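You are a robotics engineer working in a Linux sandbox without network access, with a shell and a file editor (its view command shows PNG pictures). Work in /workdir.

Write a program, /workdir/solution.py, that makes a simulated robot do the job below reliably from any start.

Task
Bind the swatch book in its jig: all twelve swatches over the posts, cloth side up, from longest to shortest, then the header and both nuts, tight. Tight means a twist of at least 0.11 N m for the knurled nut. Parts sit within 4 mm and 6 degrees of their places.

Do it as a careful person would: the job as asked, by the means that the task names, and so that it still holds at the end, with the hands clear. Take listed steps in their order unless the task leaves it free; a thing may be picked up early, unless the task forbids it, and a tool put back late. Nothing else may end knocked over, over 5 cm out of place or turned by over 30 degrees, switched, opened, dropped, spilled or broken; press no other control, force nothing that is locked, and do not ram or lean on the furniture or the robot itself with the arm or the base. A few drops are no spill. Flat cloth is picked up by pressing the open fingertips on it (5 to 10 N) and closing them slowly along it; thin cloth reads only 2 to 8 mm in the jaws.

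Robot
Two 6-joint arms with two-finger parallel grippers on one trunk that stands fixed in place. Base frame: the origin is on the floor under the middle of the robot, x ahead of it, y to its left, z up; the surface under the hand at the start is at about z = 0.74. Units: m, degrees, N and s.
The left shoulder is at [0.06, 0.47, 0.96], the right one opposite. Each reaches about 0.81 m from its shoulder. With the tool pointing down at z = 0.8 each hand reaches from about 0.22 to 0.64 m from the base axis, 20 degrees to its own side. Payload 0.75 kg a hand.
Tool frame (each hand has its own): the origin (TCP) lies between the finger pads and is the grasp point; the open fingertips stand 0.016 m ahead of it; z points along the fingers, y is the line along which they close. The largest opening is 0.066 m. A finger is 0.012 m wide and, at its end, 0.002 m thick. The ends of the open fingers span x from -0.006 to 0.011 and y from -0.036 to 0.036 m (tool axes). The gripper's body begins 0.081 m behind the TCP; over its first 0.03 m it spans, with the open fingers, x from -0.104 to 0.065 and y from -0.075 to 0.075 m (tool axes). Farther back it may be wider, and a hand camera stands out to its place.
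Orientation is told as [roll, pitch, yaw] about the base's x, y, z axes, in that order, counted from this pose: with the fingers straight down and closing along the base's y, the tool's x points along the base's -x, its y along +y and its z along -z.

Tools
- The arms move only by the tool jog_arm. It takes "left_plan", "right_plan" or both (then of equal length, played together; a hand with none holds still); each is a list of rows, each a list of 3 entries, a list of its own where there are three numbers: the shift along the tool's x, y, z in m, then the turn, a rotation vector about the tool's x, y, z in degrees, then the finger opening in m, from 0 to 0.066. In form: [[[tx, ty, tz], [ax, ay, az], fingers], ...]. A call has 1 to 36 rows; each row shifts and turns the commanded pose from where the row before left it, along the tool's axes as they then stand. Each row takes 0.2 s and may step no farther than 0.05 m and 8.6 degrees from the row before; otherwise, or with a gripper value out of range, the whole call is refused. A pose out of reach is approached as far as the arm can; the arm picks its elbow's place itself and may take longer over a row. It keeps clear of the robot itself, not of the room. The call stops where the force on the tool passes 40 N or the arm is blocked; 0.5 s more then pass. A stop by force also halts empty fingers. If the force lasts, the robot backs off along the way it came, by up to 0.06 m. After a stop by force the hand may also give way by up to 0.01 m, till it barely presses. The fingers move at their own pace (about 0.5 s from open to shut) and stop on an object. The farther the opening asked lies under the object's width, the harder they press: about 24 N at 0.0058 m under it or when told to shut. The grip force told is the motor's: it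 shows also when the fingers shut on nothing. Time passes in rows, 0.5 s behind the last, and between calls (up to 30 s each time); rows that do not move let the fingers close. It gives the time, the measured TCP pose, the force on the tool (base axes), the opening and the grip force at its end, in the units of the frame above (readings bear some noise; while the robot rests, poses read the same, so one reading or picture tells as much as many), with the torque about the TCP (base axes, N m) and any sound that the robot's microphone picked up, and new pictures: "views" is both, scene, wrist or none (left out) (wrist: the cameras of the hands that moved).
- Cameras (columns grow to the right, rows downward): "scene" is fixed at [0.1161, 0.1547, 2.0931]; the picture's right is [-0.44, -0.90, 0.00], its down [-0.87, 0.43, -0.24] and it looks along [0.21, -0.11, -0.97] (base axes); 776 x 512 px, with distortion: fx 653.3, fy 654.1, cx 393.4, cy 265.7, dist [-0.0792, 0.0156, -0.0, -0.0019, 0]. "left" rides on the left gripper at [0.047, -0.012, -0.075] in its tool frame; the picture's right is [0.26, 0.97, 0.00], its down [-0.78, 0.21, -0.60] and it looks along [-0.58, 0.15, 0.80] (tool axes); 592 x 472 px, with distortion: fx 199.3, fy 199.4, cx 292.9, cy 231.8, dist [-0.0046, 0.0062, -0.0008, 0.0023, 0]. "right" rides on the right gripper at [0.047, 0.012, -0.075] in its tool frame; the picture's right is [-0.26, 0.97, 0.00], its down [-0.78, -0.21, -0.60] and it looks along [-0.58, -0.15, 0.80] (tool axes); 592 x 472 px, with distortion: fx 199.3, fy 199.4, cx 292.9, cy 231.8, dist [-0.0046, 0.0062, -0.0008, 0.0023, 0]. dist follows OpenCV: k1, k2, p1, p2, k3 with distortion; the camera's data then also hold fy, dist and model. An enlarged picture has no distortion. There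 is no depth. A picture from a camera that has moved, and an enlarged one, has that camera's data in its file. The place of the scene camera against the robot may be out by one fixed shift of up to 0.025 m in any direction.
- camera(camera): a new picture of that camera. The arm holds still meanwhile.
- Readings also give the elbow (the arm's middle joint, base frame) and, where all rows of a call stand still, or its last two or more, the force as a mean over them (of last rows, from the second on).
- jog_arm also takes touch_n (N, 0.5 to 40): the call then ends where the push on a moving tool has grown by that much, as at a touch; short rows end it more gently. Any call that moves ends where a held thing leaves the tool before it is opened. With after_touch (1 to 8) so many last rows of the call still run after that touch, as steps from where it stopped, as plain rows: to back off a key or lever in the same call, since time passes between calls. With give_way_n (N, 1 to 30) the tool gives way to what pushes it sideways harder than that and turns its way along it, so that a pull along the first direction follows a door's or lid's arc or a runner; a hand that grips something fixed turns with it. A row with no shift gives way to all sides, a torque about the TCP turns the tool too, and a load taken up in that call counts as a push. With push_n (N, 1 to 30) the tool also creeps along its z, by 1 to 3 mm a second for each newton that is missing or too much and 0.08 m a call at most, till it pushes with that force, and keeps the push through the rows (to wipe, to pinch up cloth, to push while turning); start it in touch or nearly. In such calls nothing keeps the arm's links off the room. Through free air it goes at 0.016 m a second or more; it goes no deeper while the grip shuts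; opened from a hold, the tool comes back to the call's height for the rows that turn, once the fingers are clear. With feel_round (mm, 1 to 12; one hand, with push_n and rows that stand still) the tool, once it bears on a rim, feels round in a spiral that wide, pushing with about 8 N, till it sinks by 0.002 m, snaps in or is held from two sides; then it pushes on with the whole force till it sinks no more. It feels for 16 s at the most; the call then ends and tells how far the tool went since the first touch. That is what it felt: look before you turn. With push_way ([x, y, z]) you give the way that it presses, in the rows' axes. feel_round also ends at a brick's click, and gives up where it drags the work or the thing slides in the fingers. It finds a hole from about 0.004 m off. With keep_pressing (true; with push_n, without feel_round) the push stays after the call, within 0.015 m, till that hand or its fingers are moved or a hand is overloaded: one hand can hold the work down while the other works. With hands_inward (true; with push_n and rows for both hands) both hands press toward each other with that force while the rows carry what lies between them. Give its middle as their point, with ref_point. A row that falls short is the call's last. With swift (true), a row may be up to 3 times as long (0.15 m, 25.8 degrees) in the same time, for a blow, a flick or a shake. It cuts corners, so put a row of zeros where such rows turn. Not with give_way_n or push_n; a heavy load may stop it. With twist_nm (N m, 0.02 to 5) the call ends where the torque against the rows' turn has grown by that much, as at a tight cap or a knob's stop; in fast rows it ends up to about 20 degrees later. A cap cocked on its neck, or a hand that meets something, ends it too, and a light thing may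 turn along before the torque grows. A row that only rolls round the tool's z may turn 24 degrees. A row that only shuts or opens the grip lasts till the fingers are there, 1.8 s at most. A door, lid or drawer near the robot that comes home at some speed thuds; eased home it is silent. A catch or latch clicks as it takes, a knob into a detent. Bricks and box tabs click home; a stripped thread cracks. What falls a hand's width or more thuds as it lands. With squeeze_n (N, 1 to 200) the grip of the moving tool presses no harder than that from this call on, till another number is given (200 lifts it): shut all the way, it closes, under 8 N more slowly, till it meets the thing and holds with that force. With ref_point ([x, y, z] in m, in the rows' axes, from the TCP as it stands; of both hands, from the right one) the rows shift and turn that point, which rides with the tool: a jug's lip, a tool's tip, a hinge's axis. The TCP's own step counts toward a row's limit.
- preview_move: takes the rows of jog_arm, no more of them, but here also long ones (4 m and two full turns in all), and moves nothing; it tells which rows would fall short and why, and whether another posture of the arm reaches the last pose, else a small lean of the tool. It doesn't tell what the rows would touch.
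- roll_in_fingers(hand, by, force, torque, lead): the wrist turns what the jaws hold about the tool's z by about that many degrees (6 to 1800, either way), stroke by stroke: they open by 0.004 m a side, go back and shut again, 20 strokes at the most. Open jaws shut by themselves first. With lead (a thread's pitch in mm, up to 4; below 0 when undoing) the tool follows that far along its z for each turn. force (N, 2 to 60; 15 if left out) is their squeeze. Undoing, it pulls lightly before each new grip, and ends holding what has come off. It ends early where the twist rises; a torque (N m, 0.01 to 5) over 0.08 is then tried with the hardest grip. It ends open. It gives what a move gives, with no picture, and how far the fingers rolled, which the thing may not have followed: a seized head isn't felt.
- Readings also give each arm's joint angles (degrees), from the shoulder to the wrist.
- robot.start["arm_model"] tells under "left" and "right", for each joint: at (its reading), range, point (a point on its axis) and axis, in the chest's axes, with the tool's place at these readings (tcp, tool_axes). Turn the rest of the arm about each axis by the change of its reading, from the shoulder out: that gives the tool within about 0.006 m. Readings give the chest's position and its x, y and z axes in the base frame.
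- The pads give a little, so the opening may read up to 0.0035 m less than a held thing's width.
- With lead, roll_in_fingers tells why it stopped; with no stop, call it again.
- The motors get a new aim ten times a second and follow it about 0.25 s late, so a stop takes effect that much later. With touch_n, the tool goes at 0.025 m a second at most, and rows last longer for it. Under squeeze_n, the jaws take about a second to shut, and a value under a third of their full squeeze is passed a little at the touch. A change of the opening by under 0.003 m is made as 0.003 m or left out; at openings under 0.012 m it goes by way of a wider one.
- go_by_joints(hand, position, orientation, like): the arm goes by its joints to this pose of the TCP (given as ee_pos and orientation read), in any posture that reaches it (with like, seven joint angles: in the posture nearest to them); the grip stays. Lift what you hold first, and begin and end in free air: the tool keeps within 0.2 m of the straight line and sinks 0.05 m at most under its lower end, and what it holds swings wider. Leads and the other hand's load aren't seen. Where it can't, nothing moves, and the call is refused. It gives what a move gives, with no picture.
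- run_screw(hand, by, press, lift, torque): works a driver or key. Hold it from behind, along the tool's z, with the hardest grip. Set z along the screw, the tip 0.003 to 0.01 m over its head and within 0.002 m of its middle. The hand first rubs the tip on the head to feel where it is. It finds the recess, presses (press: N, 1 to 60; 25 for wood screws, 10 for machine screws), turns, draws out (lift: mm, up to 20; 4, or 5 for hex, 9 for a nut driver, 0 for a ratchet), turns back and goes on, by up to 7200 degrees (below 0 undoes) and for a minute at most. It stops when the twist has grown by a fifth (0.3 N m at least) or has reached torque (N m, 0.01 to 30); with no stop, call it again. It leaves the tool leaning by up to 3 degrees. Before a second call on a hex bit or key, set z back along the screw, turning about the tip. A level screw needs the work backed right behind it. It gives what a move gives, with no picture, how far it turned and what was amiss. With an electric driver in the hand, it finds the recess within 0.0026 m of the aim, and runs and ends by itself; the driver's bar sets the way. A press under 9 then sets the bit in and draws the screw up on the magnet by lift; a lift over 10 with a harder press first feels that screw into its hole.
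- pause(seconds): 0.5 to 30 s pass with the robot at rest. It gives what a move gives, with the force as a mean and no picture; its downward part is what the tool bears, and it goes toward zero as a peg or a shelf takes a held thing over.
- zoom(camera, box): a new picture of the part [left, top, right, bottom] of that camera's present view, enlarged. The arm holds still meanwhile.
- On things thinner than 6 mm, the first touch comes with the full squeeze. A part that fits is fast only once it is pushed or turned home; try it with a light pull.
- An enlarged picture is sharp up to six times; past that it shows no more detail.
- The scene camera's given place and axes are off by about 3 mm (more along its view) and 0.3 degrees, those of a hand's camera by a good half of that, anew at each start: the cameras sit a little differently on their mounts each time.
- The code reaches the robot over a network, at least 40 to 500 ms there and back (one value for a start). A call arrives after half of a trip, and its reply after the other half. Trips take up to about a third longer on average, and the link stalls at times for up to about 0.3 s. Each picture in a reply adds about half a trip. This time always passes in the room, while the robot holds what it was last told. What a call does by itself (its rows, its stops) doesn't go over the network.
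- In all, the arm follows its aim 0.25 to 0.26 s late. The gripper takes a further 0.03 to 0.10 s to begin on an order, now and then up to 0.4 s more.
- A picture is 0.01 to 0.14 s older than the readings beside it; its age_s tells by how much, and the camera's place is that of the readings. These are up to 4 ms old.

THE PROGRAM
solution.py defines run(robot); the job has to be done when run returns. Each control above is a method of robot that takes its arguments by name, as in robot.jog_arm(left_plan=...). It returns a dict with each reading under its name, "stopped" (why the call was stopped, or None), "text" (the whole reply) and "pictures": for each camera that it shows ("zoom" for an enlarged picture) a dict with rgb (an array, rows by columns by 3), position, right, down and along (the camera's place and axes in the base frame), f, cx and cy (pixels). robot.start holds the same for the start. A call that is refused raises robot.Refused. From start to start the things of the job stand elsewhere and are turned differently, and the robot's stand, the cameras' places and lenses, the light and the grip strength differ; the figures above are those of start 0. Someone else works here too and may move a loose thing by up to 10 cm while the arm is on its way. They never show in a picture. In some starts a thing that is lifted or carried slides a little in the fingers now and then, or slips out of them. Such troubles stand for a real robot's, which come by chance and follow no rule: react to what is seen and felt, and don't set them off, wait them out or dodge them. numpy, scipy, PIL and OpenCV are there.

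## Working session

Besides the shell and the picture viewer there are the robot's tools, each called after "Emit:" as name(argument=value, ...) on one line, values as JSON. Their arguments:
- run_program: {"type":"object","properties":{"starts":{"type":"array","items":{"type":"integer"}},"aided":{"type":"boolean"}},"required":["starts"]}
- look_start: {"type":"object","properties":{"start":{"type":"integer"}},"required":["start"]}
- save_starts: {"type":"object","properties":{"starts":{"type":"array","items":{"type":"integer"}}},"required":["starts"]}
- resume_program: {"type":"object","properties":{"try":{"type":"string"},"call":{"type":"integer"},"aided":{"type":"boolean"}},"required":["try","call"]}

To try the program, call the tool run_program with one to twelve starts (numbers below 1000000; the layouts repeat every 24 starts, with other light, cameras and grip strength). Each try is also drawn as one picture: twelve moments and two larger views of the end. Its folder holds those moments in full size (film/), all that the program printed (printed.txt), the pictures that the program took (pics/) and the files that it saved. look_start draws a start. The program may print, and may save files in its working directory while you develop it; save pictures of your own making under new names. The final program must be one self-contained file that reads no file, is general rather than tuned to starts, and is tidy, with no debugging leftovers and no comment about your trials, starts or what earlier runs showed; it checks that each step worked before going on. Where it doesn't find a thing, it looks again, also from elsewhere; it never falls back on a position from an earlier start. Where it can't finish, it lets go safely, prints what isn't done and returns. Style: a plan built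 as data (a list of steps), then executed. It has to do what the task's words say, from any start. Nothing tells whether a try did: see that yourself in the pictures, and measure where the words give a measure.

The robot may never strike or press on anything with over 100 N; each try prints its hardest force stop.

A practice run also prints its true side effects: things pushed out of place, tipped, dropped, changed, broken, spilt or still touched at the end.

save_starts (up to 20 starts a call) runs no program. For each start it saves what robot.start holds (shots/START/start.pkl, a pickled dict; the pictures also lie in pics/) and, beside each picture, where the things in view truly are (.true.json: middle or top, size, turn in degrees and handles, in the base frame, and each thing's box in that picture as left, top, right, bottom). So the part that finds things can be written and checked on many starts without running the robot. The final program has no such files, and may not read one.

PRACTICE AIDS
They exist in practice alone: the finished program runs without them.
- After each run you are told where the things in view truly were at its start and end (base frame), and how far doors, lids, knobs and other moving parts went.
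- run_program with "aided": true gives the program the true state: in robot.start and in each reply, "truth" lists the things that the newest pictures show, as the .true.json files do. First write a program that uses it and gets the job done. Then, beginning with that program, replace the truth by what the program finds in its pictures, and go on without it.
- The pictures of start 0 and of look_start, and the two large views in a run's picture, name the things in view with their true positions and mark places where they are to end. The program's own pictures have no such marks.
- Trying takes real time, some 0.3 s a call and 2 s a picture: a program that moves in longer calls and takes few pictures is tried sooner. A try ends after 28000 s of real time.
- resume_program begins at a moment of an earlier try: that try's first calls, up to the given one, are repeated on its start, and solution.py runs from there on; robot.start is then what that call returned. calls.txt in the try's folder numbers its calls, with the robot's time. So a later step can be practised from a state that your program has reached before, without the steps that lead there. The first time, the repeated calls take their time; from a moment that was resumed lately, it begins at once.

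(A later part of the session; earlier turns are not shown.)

```bash
cd /workdir; cat src/f_calibrate.py src/g_route.py
```

```text
# ---------------------------------------------------------------- where a hand truly is

TRAVEL = 0.875                # height of the fingertips on the way from place to place


def park_pose(arm):
    return shift(0.02, arm.side * 0.22, 0.92) @ pointing(0, -arm.side * 90 * DEG)


def raised(T, z):
    return shift(z=max(z - T[2, 3], 0)) @ T


def within_reach(arm, T):
    """The pose, leaned forward as far as the shoulder's lower stop demands."""
    for lean in np.arange(0, 8, 0.5) * DEG:
        leaned = T @ frame(turn((0, -lean, 0)))
        if arm.slopes(leaned)[0] > arm.lowest_slope + 0.2 * DEG:
            return leaned
    raise Trouble("a pose is out of reach")


def travel(arm, T):
    """Up, across and down."""
    arm.move(arm.pulled_in(raised(arm.pose, TRAVEL)), arm.pulled_in(raised(T, TRAVEL)), T)


def fit_fingers(arm, view):
    """The place of the camera on the hand, from the fingers in its picture, and how sure that is."""
    covered, view.covered = view.covered, np.zeros_like(view.covered)
    edges = finger_edges(arm.width)
    fit = fit_pose(view, lambda pose: [(edges, darkness, 0.0)], view.T @ inv(arm.mount), MOUNT_DOUBT, 0.003,
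                   view.T @ inv(arm.told_mount))
    view.covered = covered
    return gap(view.T @ inv(arm.told_mount), fit.T), fit.support[0]


def match_heads(view, swatches, slack):
    """Pairs the heads in a picture with known swatches, allowing for one common shift."""
    x, y = view.T[:2, 3] + 0.1 * view.T[:2, 2]
    heads = find_heads(view, RIBS + SWATCH_THICK, span(x, 0.25), span(y, 0.25))
    if not heads:
        return []
    offsets = np.array([[T[:2, 3] - part.T[:2, 3] for part in swatches] for T in heads])
    shifts = [d for d in offsets.reshape(-1, 2) if np.linalg.norm(d) < slack] + [np.zeros(2)]
    common = max(shifts, key=lambda d: np.exp(-((offsets - d) ** 2).sum(2) / 0.02 ** 2).sum() - np.linalg.norm(d) / 0.1)
    pairs = []
    for i, j in np.argwhere(np.linalg.norm(offsets - common, axis=2) < 0.025):
        T = heads[i] @ level(0, 0, 0, 0 if heads[i][:3, 0] @ swatches[j].T[:3, 0] > 0 else np.pi)
        fit = fit_part(view, swatches[j], T, [0.02, 0.02, 0.02, slack, slack, 0.1], 0.002)
        if convincing(fit):
            pairs.append((swatches[j], fit.T))
    return pairs


def calibrate(arm, table):
    """Learns the arm's errors from pictures of the swatches, taken with the hand in several postures."""
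    swatches = [part for part in table.swatches if part.T is not None and not part.placed]
    own = sorted(swatches, key=lambda part: -arm.side * part.T[1, 3])[:6]
    board, posts = np.mean([part.T[:2, 3] for part in own], axis=0), table.posts[:2, 3]
    holes = np.array([(0, -HOLE_Y, 0), (0, HOLE_Y, 0)])
    sightings, mounts = [], []

    def misses(scaled):
        rows = [scaled]
        for q, told, known, rays in sightings:
            local = apply(inv(arm.hand(q, scaled * CALIBRATION_DOUBT) @ told @ arm.mount), known)
            rows.append((local - rays * np.linalg.norm(local, axis=1)[:, None]).ravel() / 0.001)
        return np.concatenate(rows)

    for place, z, lean, yaw in [(board - (0.03, 0), 0.92, 0, 0), (board, 0.88, 0, -50), (board + (0.06, 0), 0.88, 30, 0),
                                (board - (0.1, 0), 0.88, -10, 25), (board - (0.08, 0.1 * arm.side), 0.88, 25, -80),
                                (posts - (0.16, 0), 0.88, 0, 60), (posts - (0.05, 0), 0.88, 30, 0),
                                (posts, 0.88, 20, -50), (posts - (0.06, 0), 0.88, 10, 10)]:
        arm.move(arm.pulled_in(shift(*place, z) @ pointing(lean * DEG, arm.side * yaw * DEG), 0.01))
        view = arm.look()
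        mounts.append(fit_fingers(arm, view))
        best = sorted(mounts, key=lambda m: -m[1])[:max(len(mounts) * 2 // 3, 1)]
        arm.mount = inv(nudge(inv(arm.told_mount), np.median([m[0] for m in best], axis=0)))
        pairs = match_heads(view, swatches, 0.025 if len(sightings) > 1 else 0.06)
        if len(pairs) >= 2:
            sightings.append((arm.q, inv(arm.hand(arm.q)) @ view.hand, np.vstack([apply(part.T, holes) for part, _ in pairs]),
                              unit(np.vstack([apply(inv(view.T) @ T, holes) for _, T in pairs]))))
            result = least_squares(misses, arm.errors / CALIBRATION_DOUBT, loss="soft_l1", f_scale=2)
            arm.errors = result.x * CALIBRATION_DOUBT
        note("cal", arm.name, len(pairs), "fingers %.2f" % mounts[-1][1], mm(mounts[-1][0][:3]),
             "before", mm(np.mean([gap(p.T, T)[:3] for p, T in pairs], axis=0)) if pairs else None, "rms %.2f" % np.std(result.fun[23:]) if sightings else "")
    note("errors", np.round(arm.errors[:6] / DEG, 2), mm(arm.errors[6:9]), np.round(arm.errors[9:12] / DEG, 2), mm(arm.errors[12:15]), np.round(arm.errors[15:] / DEG, 2))
    if len(sightings) < 4 or np.median(abs(result.fun[len(CALIBRATION_DOUBT):])) > 1.5:
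        raise Trouble("the %s hand could not be located" % arm.name)


# ---------------------------------------------------------------- which hand takes a part, and how

RELAY_COST = 2.5
CLEARANCES = [(0.008, 0.0), (0.005, 1.0), (0.003, 3.0), (0.0015, 6.0), (0.0, 10.0)]      # around the hand, and what each costs
NUT_OPENING = 0.029
NUT_GAPS = [(0.0062, 0.0062), (0.0062, 0.024), (0.0062, 0.043), (0.004, 0.004), (0.004, 0.02), (0.004, 0.045)]
FINGER_LENGTH, FLARE_LENGTH, TIP_THICK = 0.09, 0.06, 0.0025
FLARE_WIDE, FLARE_IN, FLARE_OUT = 0.36, 0.11, 0.42                          # how a finger grows from its tip
HAND_BODY = [((-0.022, -0.075, -0.117), (0.017, 0.075, -0.090)),            # rail
             ((-0.037, -0.040, -0.117), (0.028, 0.040, -0.100)),
             ((-0.110, -0.022, -0.153), (-0.037, 0.022, -0.105)),           # unused camera
             ((-0.032, -0.032, -0.210), (0.032, 0.032, -0.125))]            # wrist


@dataclass
class Leg:
    """One carry: the arm, its hand's pose in the part's frame, and where the part is set down if not on the posts."""
    part: Part
    arm: Arm
    hold: np.ndarray          # while the part is carried
    cost: float
    grasp: np.ndarray = None  # as the fingers close: a nut may be taken from any side, and off their middle
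    opening: float = OPEN
    stop: np.ndarray = None


def body_boxes(arm):
    y = arm.told_mount[1, 3]
    return np.array(HAND_BODY + [((0.03, y - 0.014, -0.115), (0.062, y + 0.014, -0.086))])


def box_points(low, high):
    grid = np.stack(np.meshgrid(*[np.linspace(a, b, int((b - a) / 0.014) + 2) for a, b in zip(low, high)]), -1).reshape(-1, 3)
    return grid[(grid[:, 0] == low[0]) | (grid[:, 0] == high[0]) | (grid[:, 2] == high[2])]


def finger_points(opening):
    depth = np.r_[0:0.02:0.003, 0.02:FINGER_LENGTH:0.01]
    flare = np.minimum(depth, FLARE_LENGTH)
    section = [(-1, 0, FLARE_IN), (1, 0, FLARE_IN)] + [(x, TIP_THICK, FLARE_OUT) for x in (-0.7, 0, 0.7)]
    return np.vstack([np.c_[x * (TIP_HALF + FLARE_WIDE * flare), side * (opening / 2 + y + slope * flare), -depth]
                      for side in (-1, 1) for x, y, slope in section])


def distance_from_hand(arm, points, jaws):
    """For points in the hand's frame; negative inside it. The fingers count at all openings between those in jaws."""
    outside = [np.maximum(low - points, points - high) for low, high in body_boxes(arm)]
    if jaws:
        x, y, z = np.moveaxis(points, -1, 0)
        flare = np.clip(-z, 0, FLARE_LENGTH)
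        sideways = np.maximum(min(jaws) / 2 + FLARE_IN * flare - abs(y), abs(y) - max(jaws) / 2 - TIP_THICK - FLARE_OUT * flare)
        outside.append(np.stack([abs(x) - TIP_HALF - FLARE_WIDE * flare, sideways, np.maximum(z, -FINGER_LENGTH - z)], -1))
    return np.min([np.linalg.norm(np.maximum(d, 0), axis=-1) + np.minimum(d.max(-1), 0) for d in outside], axis=0)


def widened(heights, radius):
    return cv2.dilate(heights, cv2.getStructuringElement(cv2.MORPH_ELLIPSE, (2 * round(radius / CELL) + 1,) * 2))


class Room:
    """The heights around a part, and how closely a hand has to pass them."""

    def __init__(self, arms, table, part, in_its_turn=False, without=None):
        self.heights = table.heights(part, in_its_turn, without)
        self.wider = [widened(self.heights, clearance) for clearance, _ in CLEARANCES]
        self.posts = apply(table.posts, [(0, y, -down) for y in (-HOLE_Y, HOLE_Y) for down in np.arange(POST_RADIUS, 0.07, 0.004)])
        self.bodies = {arm: np.vstack([box_points(*box) for box in body_boxes(arm)]) for arm in arms}

    def crowding(self, arm, poses, jaws=()):
        """What the nearness of things costs at each pose, with the fingers at the openings in jaws or left out."""
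        poses = poses.reshape(-1, 4, 4)
        spare = distance_from_hand(arm, (self.posts - poses[:, None, :3, 3]) @ poses[:, :3, :3], jaws).min(1, initial=1) - POST_RADIUS
        costs = np.where(spare > -0.002, 6 * np.maximum(1 - spare / 0.008, 0) ** 2, np.inf)
        T, body = poses[costs < np.inf], self.bodies[arm]
        points = np.vstack([body] + [finger_points(opening) for opening in jaws]) @ T[:, :3, :3].transpose(0, 2, 1) + T[:, None, :3, 3]
        at, cost = cells(points), np.full(len(T), np.inf)
        for (clearance, price), heights in zip(CLEARANCES[::-1], self.wider[::-1]):
            least = np.where(np.arange(points.shape[1]) < len(body), 0.001 + 0.6 * clearance, -0.002)
            cost[np.all(points[..., 2] > heights[at] + least, axis=1)] = price
        costs[costs < np.inf] += cost
        return costs


def strain(arm, T, rise=0.012):
    """What it costs to work with the hand at one or many poses and that much higher; infinite beyond its reach."""
    span, (slope, bend) = arm.outstretch(T), arm.slopes(T)
    stretch = np.maximum(np.linalg.norm(span, axis=-1), np.linalg.norm(span + rise * UP, axis=-1))
    spare = slope - arm.lowest_slope
    cost = sum(np.maximum(excess, 0) ** 2 for excess in ((stretch - 0.55) / 0.04, (4 * DEG - spare) / (2 * DEG), 2 - bend / (12 * DEG)))
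    return np.where((stretch > STRETCH - 0.002) | (spare < 0.7 * DEG) | (bend < 12 * DEG), np.inf, cost)


def about_upright(angles):
    return np.array([level(0, 0, 0, angle) for angle in angles])


def crosswise(hold):
    return abs(hold[1, 1]) < 0.5


def width_in(part, hold):
    return part.length if part.kind == "nut" or crosswise(hold) else WIDTH


def jaws_for(part, hold):
    """How wide the fingers are as they come down beside a part, and as they hold it."""
    return NUT_OPENING if part.kind == "nut" else min(width_in(part, hold) + 0.014, OPEN), width_in(part, hold)


def holds_of(part):
    """Ways to hold a part, with their costs: flat ones by their sides, the fingertips level with their underside."""
    if part.kind == "nut":
        return [(shift(z=higher - 0.008 + 0.003 * lean) @ pointing(lean) @ shift(z=0.0015), (lean / (25 * DEG) - 1) ** 2 + 800 * higher)
                for higher in (0, 0.002) for lean in np.arange(6, 58, 3) * DEG]
    balance = part.middle()[0]
    places = [(x, 0) for x in balance + np.array([0, 0.02, -0.02, -0.013]) if HEAD - part.length + 0.007 < x < -0.008]
    places += [(balance, yaw) for yaw in (-90 * DEG, 90 * DEG) if part.kind == "header"]
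    return [(shift(x, 0, TIP_HALF * abs(np.sin(lean)) - part.thick) @ pointing(lean, yaw), (lean / (32 * DEG)) ** 2 + 20 * abs(x - balance) + abs(yaw))
            for x, yaw in places for lean in np.arange(-30, 51, 5) * DEG]


def grasps_for(arm, part, hold):
    """Sets of grasps that become this hold as the fingers shut: their poses, the opening, and what each costs."""
    if part.kind == "nut":
        swings = np.arange(-90, 91, 3) * DEG
        around = about_upright(swings + arm.azimuth(part.T) - heading(part.T)) @ hold
        for near, far in NUT_GAPS:
            for aside in {(far - near) / 2, (near - far) / 2}:
                yield around @ shift(y=aside), part.length + near + far, (swings / (60 * DEG)) ** 2 + 70 * abs(aside) + 700 * (0.0062 - near)
    else:
        swings = np.array([0, -6, 6, -12, 12] if part.kind == "header" else [0]) * DEG
        yield shift(*hold[:3, 3]) @ about_upright(swings) @ shift(*-hold[:3, 3]) @ hold, jaws_for(part, hold)[0], abs(swings) / (4 * DEG)


def first_legs(arms, room, part):
    """For each hand and hold, the best way to take the part from where it lies."""
    legs, blocked = [], widened(room.heights, NUT_RADIUS - 0.002) > part.T[2, 3] - part.thick + 0.003
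    for arm in arms:
        for hold, cost in holds_of(part):
            best = Leg(part, arm, hold, np.inf)
            for grasps, opening, extra in grasps_for(arm, part, hold):
                poses = part.T @ grasps
                costs = cost + extra + strain(arm, poses)
                if part.kind == "nut" and opening > NUT_OPENING + 0.002:
                    costs[blocked[cells(poses[:, :3, 3])]] = np.inf
                hopeful = costs < best.cost
                if hopeful.any():
                    costs[hopeful] += room.crowding(arm, poses[hopeful], (opening, width_in(part, hold)))
                k = np.argmin(costs)
                if costs[k] < best.cost and arm.posture(poses[k]) is not None:
                    best = Leg(part, arm, hold, costs[k], grasps[k], opening)
            legs.append(best)
    return legs


def stroke_of(arm, seat, hold):
    """How far to either side of the line from its shoulder a hand can swing round a nut on its post."""
    swings = np.arange(0, 61, 2) * DEG
    poses = shift(*seat[:3, 3] + 0.008 * UP) @ about_upright(arm.azimuth(seat) + swings) @ hold
    possible = (strain(arm, poses, 0.02) < np.inf) & (arm.slopes(poses)[1] > 28 * DEG)
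    return swings[np.cumprod(possible) > 0].max(initial=0)


def final_legs(arms, table, room, part):
    """For each hand and hold, what it costs to bring the part down over the posts."""
    seat, legs = table.seat(part), []
    for arm in arms:
        for hold, cost in holds_of(part):
            lean = tilt(hold @ pointing(0, heading(hold)).T)
            if part.kind == "nut":
                stroke = stroke_of(arm, seat, hold)
                cost += 4 * (1 - stroke / (60 * DEG)) if stroke > 25 * DEG and lean < 40 * DEG else np.inf
            else:
                low = shift(z=0.004) @ seat @ hold
                cost += strain(arm, low, POST_TOP + part.thick + 0.008 - seat[2, 3]) + 2 * room.crowding(arm, low)[0]
                cost = cost if cost < np.inf and lean < 42 * DEG and not crosswise(hold) and arm.posture(low) is not None else np.inf
            legs.append(Leg(part, arm, hold, cost))
    return legs


def cheapest(legs):
    return min(legs, key=lambda leg: leg.cost)


def free_stops(table, room, part, margin):
    """Places where a part can be set down: on bare table, or on the ribs that another swatch has left."""
    low, high = part.corners().min(0), part.corners().max(0)
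    outline = np.array([(x, y, 0) for x in np.linspace(low[0], high[0], int(part.length / 0.008) + 2) for y in np.linspace(low[1], high[1], 7)])
    core = outline * 4 if part.kind == "nut" else part.middle() + 0.55 * (outline - part.middle())
    crowded = widened(room.heights, margin)
    middles = np.mgrid[0.2:0.72:0.008, -0.42:0.56:0.02, 0:1:1j].reshape(3, -1).T
    for yaw in np.arange(-180, 180, 30 if part.kind == "nut" else 15) * DEG:
        T = level(0, 0, TABLE + part.thick, yaw) @ shift(*-part.middle())
        free = middles[np.all(crowded[cells(middles[:, None] + apply(T, outline))] < TABLE + 0.001, axis=1)]
        for middle in free[np.all(table.top[cells(free[:, None] + apply(T, core))], axis=1)]:
            yield shift(*middle) @ T
    for middle in table.slots if part.kind == "swatch" else []:
        for yaw in np.array([0, -15, 15, 180, 165, 195]) * DEG:
            T = middle @ level(0, 0, 0, yaw) @ shift(*-part.middle())
            if np.all(crowded[cells(apply(T, outline))] < RIBS + 0.0015):
                yield T


def best_relay(part, stops, firsts, seconds, rooms, limit=np.inf):
    """The first leg to the stop that suits one of the firsts and one of the seconds best, if that costs under limit."""
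    stops = np.array(stops).reshape(-1, 4, 4)
    firsts, seconds = (sorted((leg for leg in legs if leg.cost < np.inf), key=lambda leg: leg.cost)[:45] for legs in (firsts, seconds))
    if not (firsts and seconds and len(stops)):
        return None
    facing = {arm: stops @ about_upright(arm.azimuth(stops) - heading(stops)) if part.kind == "nut" else stops
              for arm in {leg.arm for leg in seconds}}
    walk = 2 * np.linalg.norm(stops[:, :2, 3] - part.T[:2, 3], axis=1)
    put = np.array([leg.cost + walk + strain(leg.arm, stops @ leg.hold) for leg in firsts])
    take = np.array([leg.cost + strain(leg.arm, facing[leg.arm] @ leg.hold) for leg in seconds])

    def first_that_fits(legs, costs, room, place, limit):
        best = None
        for i in np.argsort(costs)[:8]:
            if costs[i] < limit:
                T = place(legs[i].arm) @ legs[i].hold
                cost = costs[i] + room.crowding(legs[i].arm, T, jaws_for(part, legs[i].hold))[0]
                if cost < limit and legs[i].arm.posture(T) is not None:
                    best, limit = legs[i], cost
        return best, limit
    relay, bounds = None, put.min(0) + take.min(0)
    for k in np.argsort(bounds)[:400]:
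        if bounds[k] >= limit - 0.1:
            break
        first, cost = first_that_fits(firsts, put[:, k], rooms[0], lambda arm: stops[k], limit - take[:, k].min())
        second, more = first_that_fits(seconds, take[:, k], rooms[1], lambda arm: facing[arm][k], limit - cost) if first else (None, 0)
        if second:
            relay, limit = replace(first, cost=cost + more, stop=stops[k]), cost + more
            relay.then = second  # debug
    return relay


def route(arms, table, part, without=None):
    """The first leg of the best way to the posts, straight there or by a stop; None if there is no way."""
    room = Room(arms, table, part, without=without)
    firsts, finals = first_legs(arms, room, part), final_legs(arms, table, room, part)
    direct = cheapest(replace(first, cost=first.cost + final.cost) for first, final in zip(firsts, finals))
    if RELAY_COST + cheapest(firsts).cost + cheapest(finals).cost < direct.cost:
        stops = list(free_stops(table, room, part, 0.02 if part.kind == "nut" else 0.006))
        direct = best_relay(part, stops, firsts, finals, (room, room), direct.cost - RELAY_COST) or direct
    return direct if direct.cost < np.inf else None


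def way_aside(arms, table, part, away_from=None):
    """A leg that takes a part to an open place beside the line of the jig; None if there is none."""
    rooms = Room(arms, table, part), Room(arms, table, part, in_its_turn=True)
    stops = [T for T in free_stops(table, rooms[0], part, 0.02) if abs(T[1, 3] - table.posts[1, 3]) > 0.17 and T[0, 3] > 0.35
             and (away_from is None or np.linalg.norm(T[:2, 3] - away_from.T[:2, 3]) > 0.15)]
    firsts = first_legs(arms, rooms[0], part)
    return (best_relay(part, stops, firsts, final_legs(arms, table, rooms[1], part), rooms)
            or best_relay(part, stops, firsts, [Leg(part, arm, hold, cost) for arm in arms for hold, cost in holds_of(part)], rooms))


def gets_shut_in(arms, table, part):
    """Whether the growing stack would make a part much harder to take than it is now."""
    if np.linalg.norm(part.T[:2, 3] - table.posts[:2, 3]) > 0.2:
        return False
    now, later = (cheapest(first_legs(arms, Room(arms, table, part, turn), part)).cost for turn in (False, True))
    return later > now + 1.5


def next_leg(arms, table, part):
    """The next carry that gets a part nearer to the posts; it may be one that clears another part out of its way."""
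    leg = route(arms, table, part)
    others = [other for other in table.parts if other is not part and other.T is not None and not other.placed]
    others.sort(key=lambda other: np.linalg.norm(other.T[:2, 3] - part.T[:2, 3]) - 0.2 * (other.kind != "swatch"))
    for other in others[:6]:
        if leg is None and route(arms, table, part, without=other):
            leg = way_aside(arms, table, other, away_from=part)
    leg = leg or way_aside(arms, table, part, away_from=part)
    if leg is None:
        raise Trouble("no hand can bring %s to the posts" % part.name)
    return leg
```

```bash
cd /workdir; cat src/h_carry.py src/i_nuts.py; echo ------; cat dev/t_pick.py; echo ------; cat dev/t_nut3.py; echo -----
```

```text
# ---------------------------------------------------------------- taking a part and setting it down

HOVER = 0.028                 # above a grasp, from where the part is looked at
SQUEEZE = 0.008               # how far under a part's width the fingers are told to go


def head_corners(part, grow):
    corners = part.corners(grow)
    return np.maximum(corners, (-0.05, -1, -1))


def refit(arm, part):
    """The pose of a lying part as the hand's camera shows it; None if it is not about where it was."""
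    view = arm.look(head_corners(part, 0.012), part.T)
    fit = locate(view, part, part.T, [0.006, 0.006, 0.003, 1 * DEG, 1 * DEG, 1e-4 if part.kind == "nut" else 4 * DEG], 0.012)
    note("  refit", part.name, dshow(gap(part.T, fit.T)), fit.seen.round(2), fit.support.round(2))
    return fit.T if convincing(fit) else None


def inspect(arm, view=None):
    """Measures anew how the held part sits in the fingers."""
    part = arm.held
    if abs(arm.width - width_in(part, arm.load)) > 0.004:
        raise Trouble("%s is not in the fingers" % part.name)
    view = view or arm.look(head_corners(part, 0.012), arm.pose @ arm.load)
    closing = abs(arm.load[1, :3])
    doubt = np.r_[0.004 - 0.002 * closing, (3 + 3 * closing[:2]) * DEG, 1e-4 if part.kind == "nut" else 2 * DEG]
    for pitch in np.array([0, 8, -8, 16, -16, 26, -26]) * DEG:
        start = view.hand @ frame(turn((0, pitch, 0))) @ arm.load
        fit = locate(view, part, start, doubt, 0.01)
        note("  inspect", dshow(gap(view.hand @ arm.load, fit.T)), fit.seen.round(2), fit.support.round(2), "at", show(fit.T))
        if convincing(fit, 0.45) and fit.support[:2].sum() > 1.3:
            arm.load = inv(view.hand) @ fit.T
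            return fit.T
    raise Trouble("%s is not to be seen in the fingers" % part.name)


def take(table, part, leg):
    """Picks a part up by its sides."""
    arm, nut = leg.arm, part.kind == "nut"
    arm.opening = leg.opening
    travel(arm, arm.pulled_in(shift(z=HOVER + 0.015 * nut) @ part.T @ leg.grasp))
    for rise in (0.014, 0) if nut else (0.009, -0.0025):
        seen = refit(arm, part)
        if seen is None:
            raise Trouble("%s is not where it was" % part.name)
        part.T = levelled(seen)
        goal = within_reach(arm, shift(z=rise) @ part.T @ leg.grasp)
        arm.move(goal, step=0.008, free=rise > 0)
        note("  down", dshow(gap(goal, arm.pose)), mm(arm.miss(goal)))
    arm.grip(width_in(part, leg.hold) - SQUEEZE)
    note("  grip", mm(arm.width), arm.reply[arm.name + "_finger_force"], mm(arm.miss(goal)))
    arm.held, arm.load = part, inv(nudge(leg.hold, gap(part.T @ leg.grasp, arm.pose) * (1, 0, 1, 0, 1, 0)))
    if part.kind == "swatch" and part.T[2, 3] - part.thick > RIBS - 0.004:
        table.slots.append(part.T @ shift(*part.middle()))
    arm.move(arm.pulled_in(shift(z=0.03) @ arm.pose), step=0.01)
    inspect(arm)


def let_go(arm):
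    arm.grip(NUT_OPENING if arm.held.kind == "nut" else OPEN)
    arm.held = None


def set_down(arm, table, stop):
    """Lays the held part on the table or the ribs."""
    part = arm.held
    travel(arm, arm.pulled_in(shift(z=0.015) @ stop @ inv(arm.load)))
    inspect(arm)
    arm.move(shift(z=0.005) @ stop @ inv(arm.load), step=0.008)
    arm.move(shift(z=-0.001) @ stop @ inv(arm.load), step=0.008, free=False)
    let_go(arm)
    part.T = stop
    arm.move(arm.pulled_in(shift(z=HOVER) @ arm.pose), step=0.01)
    seen = refit(arm, part)
    if seen is None:
        raise Trouble("%s does not lie where it was set down" % part.name)
    part.T = seen


# ---------------------------------------------------------------- over the posts

def both_posts(grow):
    return np.vstack([post_corners(y, grow) for y in (-HOLE_Y, HOLE_Y)])


def sight_posts(arm, table, posts):
    """Brings the held part up behind the posts and measures both in one picture."""
    part = arm.held
    rise = max(table.seat(part)[2, 3] + 0.009 - POST_TOP, -0.010)
    eye = apply(inv(arm.load), arm.mount[:3, 3])
    behind = posts @ shift(-HEAD - max((rise + 0.018) * (HEAD - eye[0]) / eye[2], 0.015), 0, rise)
    travel(arm, arm.pulled_in(behind @ shift(-0.012) @ inv(arm.load)))
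    arm.move(behind @ inv(arm.load), step=0.008)
    shown = np.vstack([apply(posts, np.maximum(both_posts(0.008), (-1, -1, -0.025))), apply(arm.pose @ arm.load, head_corners(part, 0.003))])
    view = arm.look(shown)
    view.cover(part.corners(0.0005), inspect(arm, view))
    found = fit_posts(view, posts)
    note("  posts", None if found is None else mm(found[:3, 3] - table.posts[:3, 3]))
    if found is None:
        raise Trouble("the posts are not to be seen")
    return found


def holding(arm, T):
    """The hand's pose for a pose of the held part; at the end of its reach, the part's tail may hang a little."""
    for pitch in np.arange(7) * DEG:
        hand = T @ frame(turn((0, -pitch, 0))) @ inv(arm.load)
        if np.linalg.norm(arm.outstretch(hand)) < STRETCH + 0.004:
            return hand
    raise Trouble("%s sits too far askew in the fingers" % arm.held.name)


def lower(arm, posts, depth):
    """Takes the held part's underside this far below the tips, stirring where it catches; tells if it got there."""
    part, holes = arm.held, arm.load[:3, 3]
    goal = holding(arm, shift(z=part.thick - depth) @ posts)
    for stir in (0, 0.0013, 0.002, 0.0028):
        arm.creep(goal, holes, free=False, stir=stir)
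        note("   lowered", mm(arm.miss(goal, holes)))
        seen = inspect(arm)
        reached = posts[2, 3] - apply(seen, [(0, y, -part.thick) for y in (-HOLE_Y, HOLE_Y)])[:, 2].max()
        note("  DEPTH", part.name, arm.name, mm(stir), mm(depth), mm(reached), mm(seen[:2, 3] - posts[:2, 3]))
        if reached > depth - 0.004:
            return True
    return False


def thread(arm, table):
    """Brings the held flat part down over the posts and leaves it on the stack."""
    part, posts = arm.held, table.posts
    last = max(POST_TOP - table.seat(part)[2, 3] + part.thick - 0.005, THREAD_LENGTH + 0.007)
    stages = np.r_[0.008, np.linspace(THREAD_LENGTH + 0.007, last, int(np.ceil((last - THREAD_LENGTH - 0.007) / 0.014)) + 1)]
    for attempt in range(4):
        posts = sight_posts(arm, table, posts)
        above = holding(arm, shift(z=part.thick + 0.008) @ posts)
        arm.move(arm.pulled_in(raised(arm.pose, above[2, 3])), above, step=0.008)
        arm.settle(shift(z=-0.004) @ above, arm.load[:3, 3], across=0.0013, height=0.003, tries=2)
        if all(lower(arm, posts, depth) for depth in stages):
            break
        arm.move(holding(arm, shift(z=part.thick + 0.010) @ posts), step=0.006, free=False)
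    else:
        raise Trouble("%s did not go over the posts" % part.name)
    let_go(arm)
    part.T = shift(z=table.seat(part)[2, 3] - POST_TOP) @ posts
    arm.move(arm.pulled_in(shift(z=0.02) @ arm.pose), step=0.01)
    seen = refit(arm, part)
    part.placed = True
# ---------------------------------------------------------------- the nuts

FOOT = np.array([0, 0, -NUT_HEIGHT])
LEAD_IN = 0.003               # how far a centred nut drops over its post before the thread takes


def sight_header(arm, table, nut, T):
    """One picture of the header and of a nut at about this pose; gives the view and the header's pose in it."""
    header = table.header
    view = arm.look(np.vstack([apply(header.T, header.corners(0.002)[::2]), apply(T, nut.corners(0.005))]))
    bare = view.covered.copy()
    view.cover(nut.corners(0.001), T)
    for other in table.nuts:
        if other.placed:
            view.cover(other.corners(0.002), other.T)
    fit = locate(view, header, header.T, [0.004, 0.004, 0.003, 0.5 * DEG, 0.5 * DEG, 3 * DEG], 0.008)
    note("  header", dshow(gap(header.T, fit.T)), fit.seen.round(2), fit.support.round(2))
    view.covered = bare
    if fit.support[1] < 0.6 or fit.seen[1] < 0.4:
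        raise Trouble("the header is not to be seen")
    return view, fit.T


def swing_round(arm, place, hold, start, end, **options):
    """Swings the hand about the upright through a place, from one azimuth to another."""
    count = int(abs(end - start) / (7.5 * DEG)) + 1
    arm.move(*[level(*place, azimuth) @ hold for azimuth in np.linspace(start, end, count + 1)[1:]], **options)


def start_nut(arm, table):
    """Sets the held nut on its post and turns it into the thread."""
    nut, seat = arm.held, table.seat(arm.held)
    stroke = min(stroke_of(arm, seat, inv(arm.load)), 45 * DEG)
    first, last = arm.azimuth(seat) + stroke, arm.azimuth(seat) - stroke
    tip = apply(table.header.T, (0, nut.post, TIP_ABOVE_HEADER))

    def over(rise):
        return level(*tip - FOOT + rise * UP, first) @ inv(arm.load)
    eye = apply(inv(arm.load), arm.mount[:3, 3])
    clear = 0.003 + 0.012 * (eye[2] + NUT_HEIGHT) / -eye[0]
    for attempt in range(4):
        travel(arm, arm.pulled_in(over(clear + 0.004)))
        arm.move(over(clear), step=0.004)
        view, header = sight_header(arm, table, nut, arm.pose @ arm.load)
        view.cover(nut.corners(), inspect(arm, view))
        tip, foot = fit_tip(view, header, nut.post)[:3, 3], apply(arm.load, FOOT)
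        arm.settle(over(0.002), foot, across=0.001, height=0.003, tries=3)
        for stir in (0, 0.0013, 0.002, 0.003):
            arm.creep(over(-LEAD_IN - 0.003), foot, free=False, stir=stir)
            sunk = tip - apply(inspect(arm), FOOT)
            note("  SUNK", mm(stir), mm(sunk), "hand", mm(tip - apply(arm.pose, foot)))
            if sunk[2] > 0.7 * LEAD_IN:
                break
        if sunk[2] > 0.7 * LEAD_IN and np.hypot(*sunk[:2]) < 0.004:
            break
    else:
        raise Trouble("%s did not go onto its post" % nut.name)
    nut.T = arm.pose @ arm.load
    swing_round(arm, nut.T[:3, 3] - 0.003 * UP, inv(arm.load), first, last, free=False)
    let_go(arm)
------
def run(robot):
    robot = Spy(robot)
    arms = [Arm(robot, n) for n in ('left', 'right')]; table = Table(robot)
    try:
        for a in arms: a.swing_to(park_pose(a))
        table.survey()
        for a in arms:
            calibrate(a, table); travel(a, park_pose(a))
        last = None
        for part in (table.swatches + [table.header])[:COUNT]:
            while not part.placed:
                leg = route(arms, table, part)
                note('== PART', part.name, leg.arm.name, 'lean', round(np.arctan2(leg.grasp[0, 2], -leg.grasp[2, 2]) / DEG), mm(leg.grasp[0, 3]), 'stop' if leg.stop is not None else '')
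                if last not in (None, leg.arm): travel(last, park_pose(last))
                last = leg.arm
                take(leg.arm, table, part, leg.grasp)
                if leg.stop is None: thread(leg.arm, table)
                else: set_down(leg.arm, table, leg.stop)
        travel(last, park_pose(last)); freeze(arms, table)
    except Exception:
        traceback.print_exc(limit=-3)
    finally:
        dump()
COUNT = 13
------
def true_of(robot, name, near=None):
    L=[t for t in (robot.truth or []) if t['name'].startswith(name)]
    if near is not None: L=sorted(L,key=lambda t:np.hypot(t['centre'][0]-near[0]-.011,t['centre'][1]-near[1]-.005))
    return (L[0]['centre'],L[0]['yaw'],L[0]['tilt']) if L else None
def ft(arm):
    r=arm.reply; t=np.array(r[arm.name+'_ft_torque'])
    return round(float(t@arm.tcp[:3,2]),3)
def run(robot):
    robot = Spy(robot)
    arms, table = thaw(robot, BLOB)
    try:
        nut=table.nuts[0]; arm=arms[0]
        arm.move(shift(.50,.20,.86)@pointing(30*DEG,-70*DEG)); arm.move(shift(.545,.115,.785)@pointing(45*DEG,-75*DEG))
        v=arm.look(np.array([(.02,.06,-.095),(.045,.0,-.07),(.02,.0,-.095),(.045,.06,-.07)]),table.posts); V.append((STATE['pics'],v.T))
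        v=arm.look(); V.append((STATE['pics'],v.T))
        for k in range(2):
            leg=route(arms,table,nut)
            try: take(table,nut,leg); break
            except Trouble as e:
                note(e); travel(arm,park_pose(arm)); keep=table.fixed; table.survey(); table.fixed=keep; table.nuts.sort(key=lambda n:-n.T[1,3]); nut=table.nuts[0]; nut.post=.02
        start_nut(arm,table)
        seat=table.seat(nut); hold=leg.hold; s=stroke_of(arm,seat,hold); a=arm.azimuth(seat); note('stroke',s/DEG)
        tight=0; now=a-45*DEG
        for k in range(30):
            swing_round(arm,nut.T[:3,3],hold,now,a+s)
            view,H=sight_header(arm,table,nut,nut.T); f=locate(view,nut,nut.T,[.003,.003,.002,DEG,DEG,1e-4],.005); nut.T=level(*f.T[:3,3])
            note('BACK',k,'gap',mm(apply(inv(H)@nut.T,FOOT)),f.support.round(2),true_of(robot,'knurled',arm.pose[:2,3]))
            arm.settle(level(*nut.T[:3,3],a+s)@hold,across=.0015,tries=2); arm.grip(.008); now=a-s
            tw=[.1,.15,.2,.25,.3,.4,.5][tight]
            try:
                swing_round(arm,nut.T[:3,3]-.0005*UP,hold,a+s,a-s,free=False,twist_nm=tw); note('  free',tw,ft(arm),mm(arm.miss(level(*nut.T[:3,3],a-s)@hold))); arm.grip(NUT_OPENING)
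                if tight>2: break
            except Trouble as e:
                now=heading(arm.pose); note('  STOP',tw,'after %.0f'%((a+s-now)/DEG),ft(arm),e); arm.grip(NUT_OPENING); tight+=k>13
                arm.move(arm.pulled_in(shift(z=.03)@arm.pose)); arm.swing_to(arm.pose); arm.move(level(*nut.T[:3,3],now)@hold,step=.008)
                if tight>6: break
        arm.look()
    except Exception:
        traceback.print_exc(limit=-3)
    finally:
        dump(V=V)
V = []
-----
```

```bash
cd /workdir; cat dev/synth.py; cat dev/tables.py; ls -la /tmp/tables.pkl; ls runs | tail -20; cat dev/mont.py
```

```text
import sys,time,copy; sys.path.insert(0,'/workdir/dev')
from replay import *
def synth(s):
    class R: start=pickle.load(open(f'/workdir/shots/{s}/start.pkl','rb'))
    arms=[Arm(R,h) for h in('left','right')]; tb=pickle.load(open('/tmp/tables.pkl','rb'))[s]; tr=truth(s)
    names='black brown red orange yellow green teal blue purple pink beige white'.split()
    g=lambda n:[t for t in tr if t['name'].startswith(n)]
    off=np.mean([p.T[:2,3]-true_pose(g(n)[0])[:2,3] for p,n in zip(tb.swatches,names) if g(n)],axis=0)
    for a in arms: a.errors[6:8]=off
    return arms,tb
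def lean_of(G): return round(np.arctan2(np.hypot(G[0,2],G[1,2])*np.sign(G[:2,2]@-G[:2,0]),-G[2,2])/DEG)
def tell(l):
    p=l.part; o='%s%d'%(l.arm.name[0],lean_of(l.hold))
    if p.kind=='nut': o+='[az%d o%d z%.0f]'%(wrap(heading(p.T@l.grasp)-l.arm.azimuth(p.T))/DEG,l.opening*1000,l.grasp[2,3]*1000)
    elif abs(heading(l.grasp))>.01: o+='[y%d]'%round(heading(l.grasp)/DEG)
    if l.stop is not None: o+='>%s>%s%d'%('rib' if l.stop[2,3]>.757 else '%.2f,%.2f'%tuple(l.stop[:2,3]),l.then.arm.name[0],lean_of(l.then.hold))
    return o+'(%.0f)'%l.cost
def check(s):
    arms,tb=synth(s)
    out=[]; t0=time.time()
    for _ in range(5):
        l=next(filter(None,(way_aside(arms,tb,p) for p in tb.nuts+[tb.header] if gets_shut_in(arms,tb,p))),None)
        if not l: break
        out.append('EARLY%d:'%tb.parts.index(l.part)+tell(l)); l.part.T=l.stop
    for k,p in enumerate(tb.parts):
        try:
            for n in range(5):
                l=next_leg(arms,tb,p)
                if l.cost>(8 if k<12 else 6) or l.part is not p or n>1: out.append('%d:'%tb.parts.index(l.part)+tell(l))
                elif l.stop is not None: out.append('%d>'%k)
                if l.part.kind=='swatch' and l.part.T[2,3]>.755: tb.slots.append(l.part.T@shift(*l.part.middle()))
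                if l.stop is None: break
                l.part.T=l.stop
        except Trouble as e: out.append('%d:FAIL'%k)
        p.T=tb.seat(p); p.placed=True
    return '%d %s %.0fs'%(s,' '.join(out),time.time()-t0)
if __name__=='__main__':
    from multiprocessing import Pool
    cv2.setNumThreads(1)
    for r in Pool(2).imap(check,list(map(int,sys.argv[1:])) or range(24)): print(r,flush=True)
"""surveys all 24 layouts offline -> /tmp/tables.pkl"""
import sys,time; sys.path.insert(0,'/workdir/dev')
from replay import *
RUNS={num(r)%24:r for r in sorted(glob.glob('/workdir/runs/01[012]_start*')+glob.glob('/workdir/runs/026_start*'))}
RUNS[0]='/workdir/runs/016_start0'
def surveyed(s):
    tb=Table(Fake(RUNS[s],3)); v=tb.survey(); tb.robot=None; return tb,v
if __name__=='__main__':
    out={}; ims=[]
    for s in range(24):
        t0=time.time(); tb,v=surveyed(s); out[s]=tb
        print(s,[p.name for p in tb.parts if p.T is None],tb.card is not None,'%.1fs'%(time.time()-t0),end='; ',flush=True)
        h=np.clip((tb.heights(None)-TABLE)/.025,0,1)[::-1,::-1]
        im=v.patch(shift(z=TABLE),XS,YS)[0][::-1,::-1]*.6; im[...,2]+=h*150; im[...,0]+=(tb.top==0)[::-1,::-1]*60
        im=cv2.resize(im[60:],None,fx=.36,fy=.36,interpolation=cv2.INTER_AREA); cv2.putText(im,str(s),(5,15),0,.5,(255,255,0)); ims.append(im)
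    pickle.dump(out,open('/tmp/tables.pkl','wb')); save(grid(ims,4))
-rw-r--r-- 1 agent agent 104928368 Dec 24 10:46 /tmp/tables.pkl
018_start0
019_start0
020_start0
021_start0
022_start0
023_start0
024_start0
025_start0
026_start11
026_start12
026_start13
026_start15
026_start16
026_start19
026_start2
026_start21
026_start22
026_start23
026_start5
026_start7
import sys
from PIL import Image, ImageDraw
def mont(fs, out, cols=2, scale=1.0):
    ims=[Image.open(f).convert('RGB') for f in fs]
    ims=[i.resize((int(i.width*scale),int(i.height*scale)),Image.LANCZOS) for i in ims]
    w=max(i.width for i in ims); h=max(i.height for i in ims)
    W=Image.new('RGB',(w*cols,h*((len(ims)+cols-1)//cols)))
    for j,i in enumerate(ims):
        ImageDraw.Draw(i).text((3,3),fs[j].split('/')[-1],fill=(255,255,0))
        W.paste(i,((j%cols)*w,(j//cols)*h))
    W.save(out)
if __name__=='__main__':
    mont(sys.argv[3:], '/tmp/m.png', int(sys.argv[1]), float(sys.argv[2]))
```

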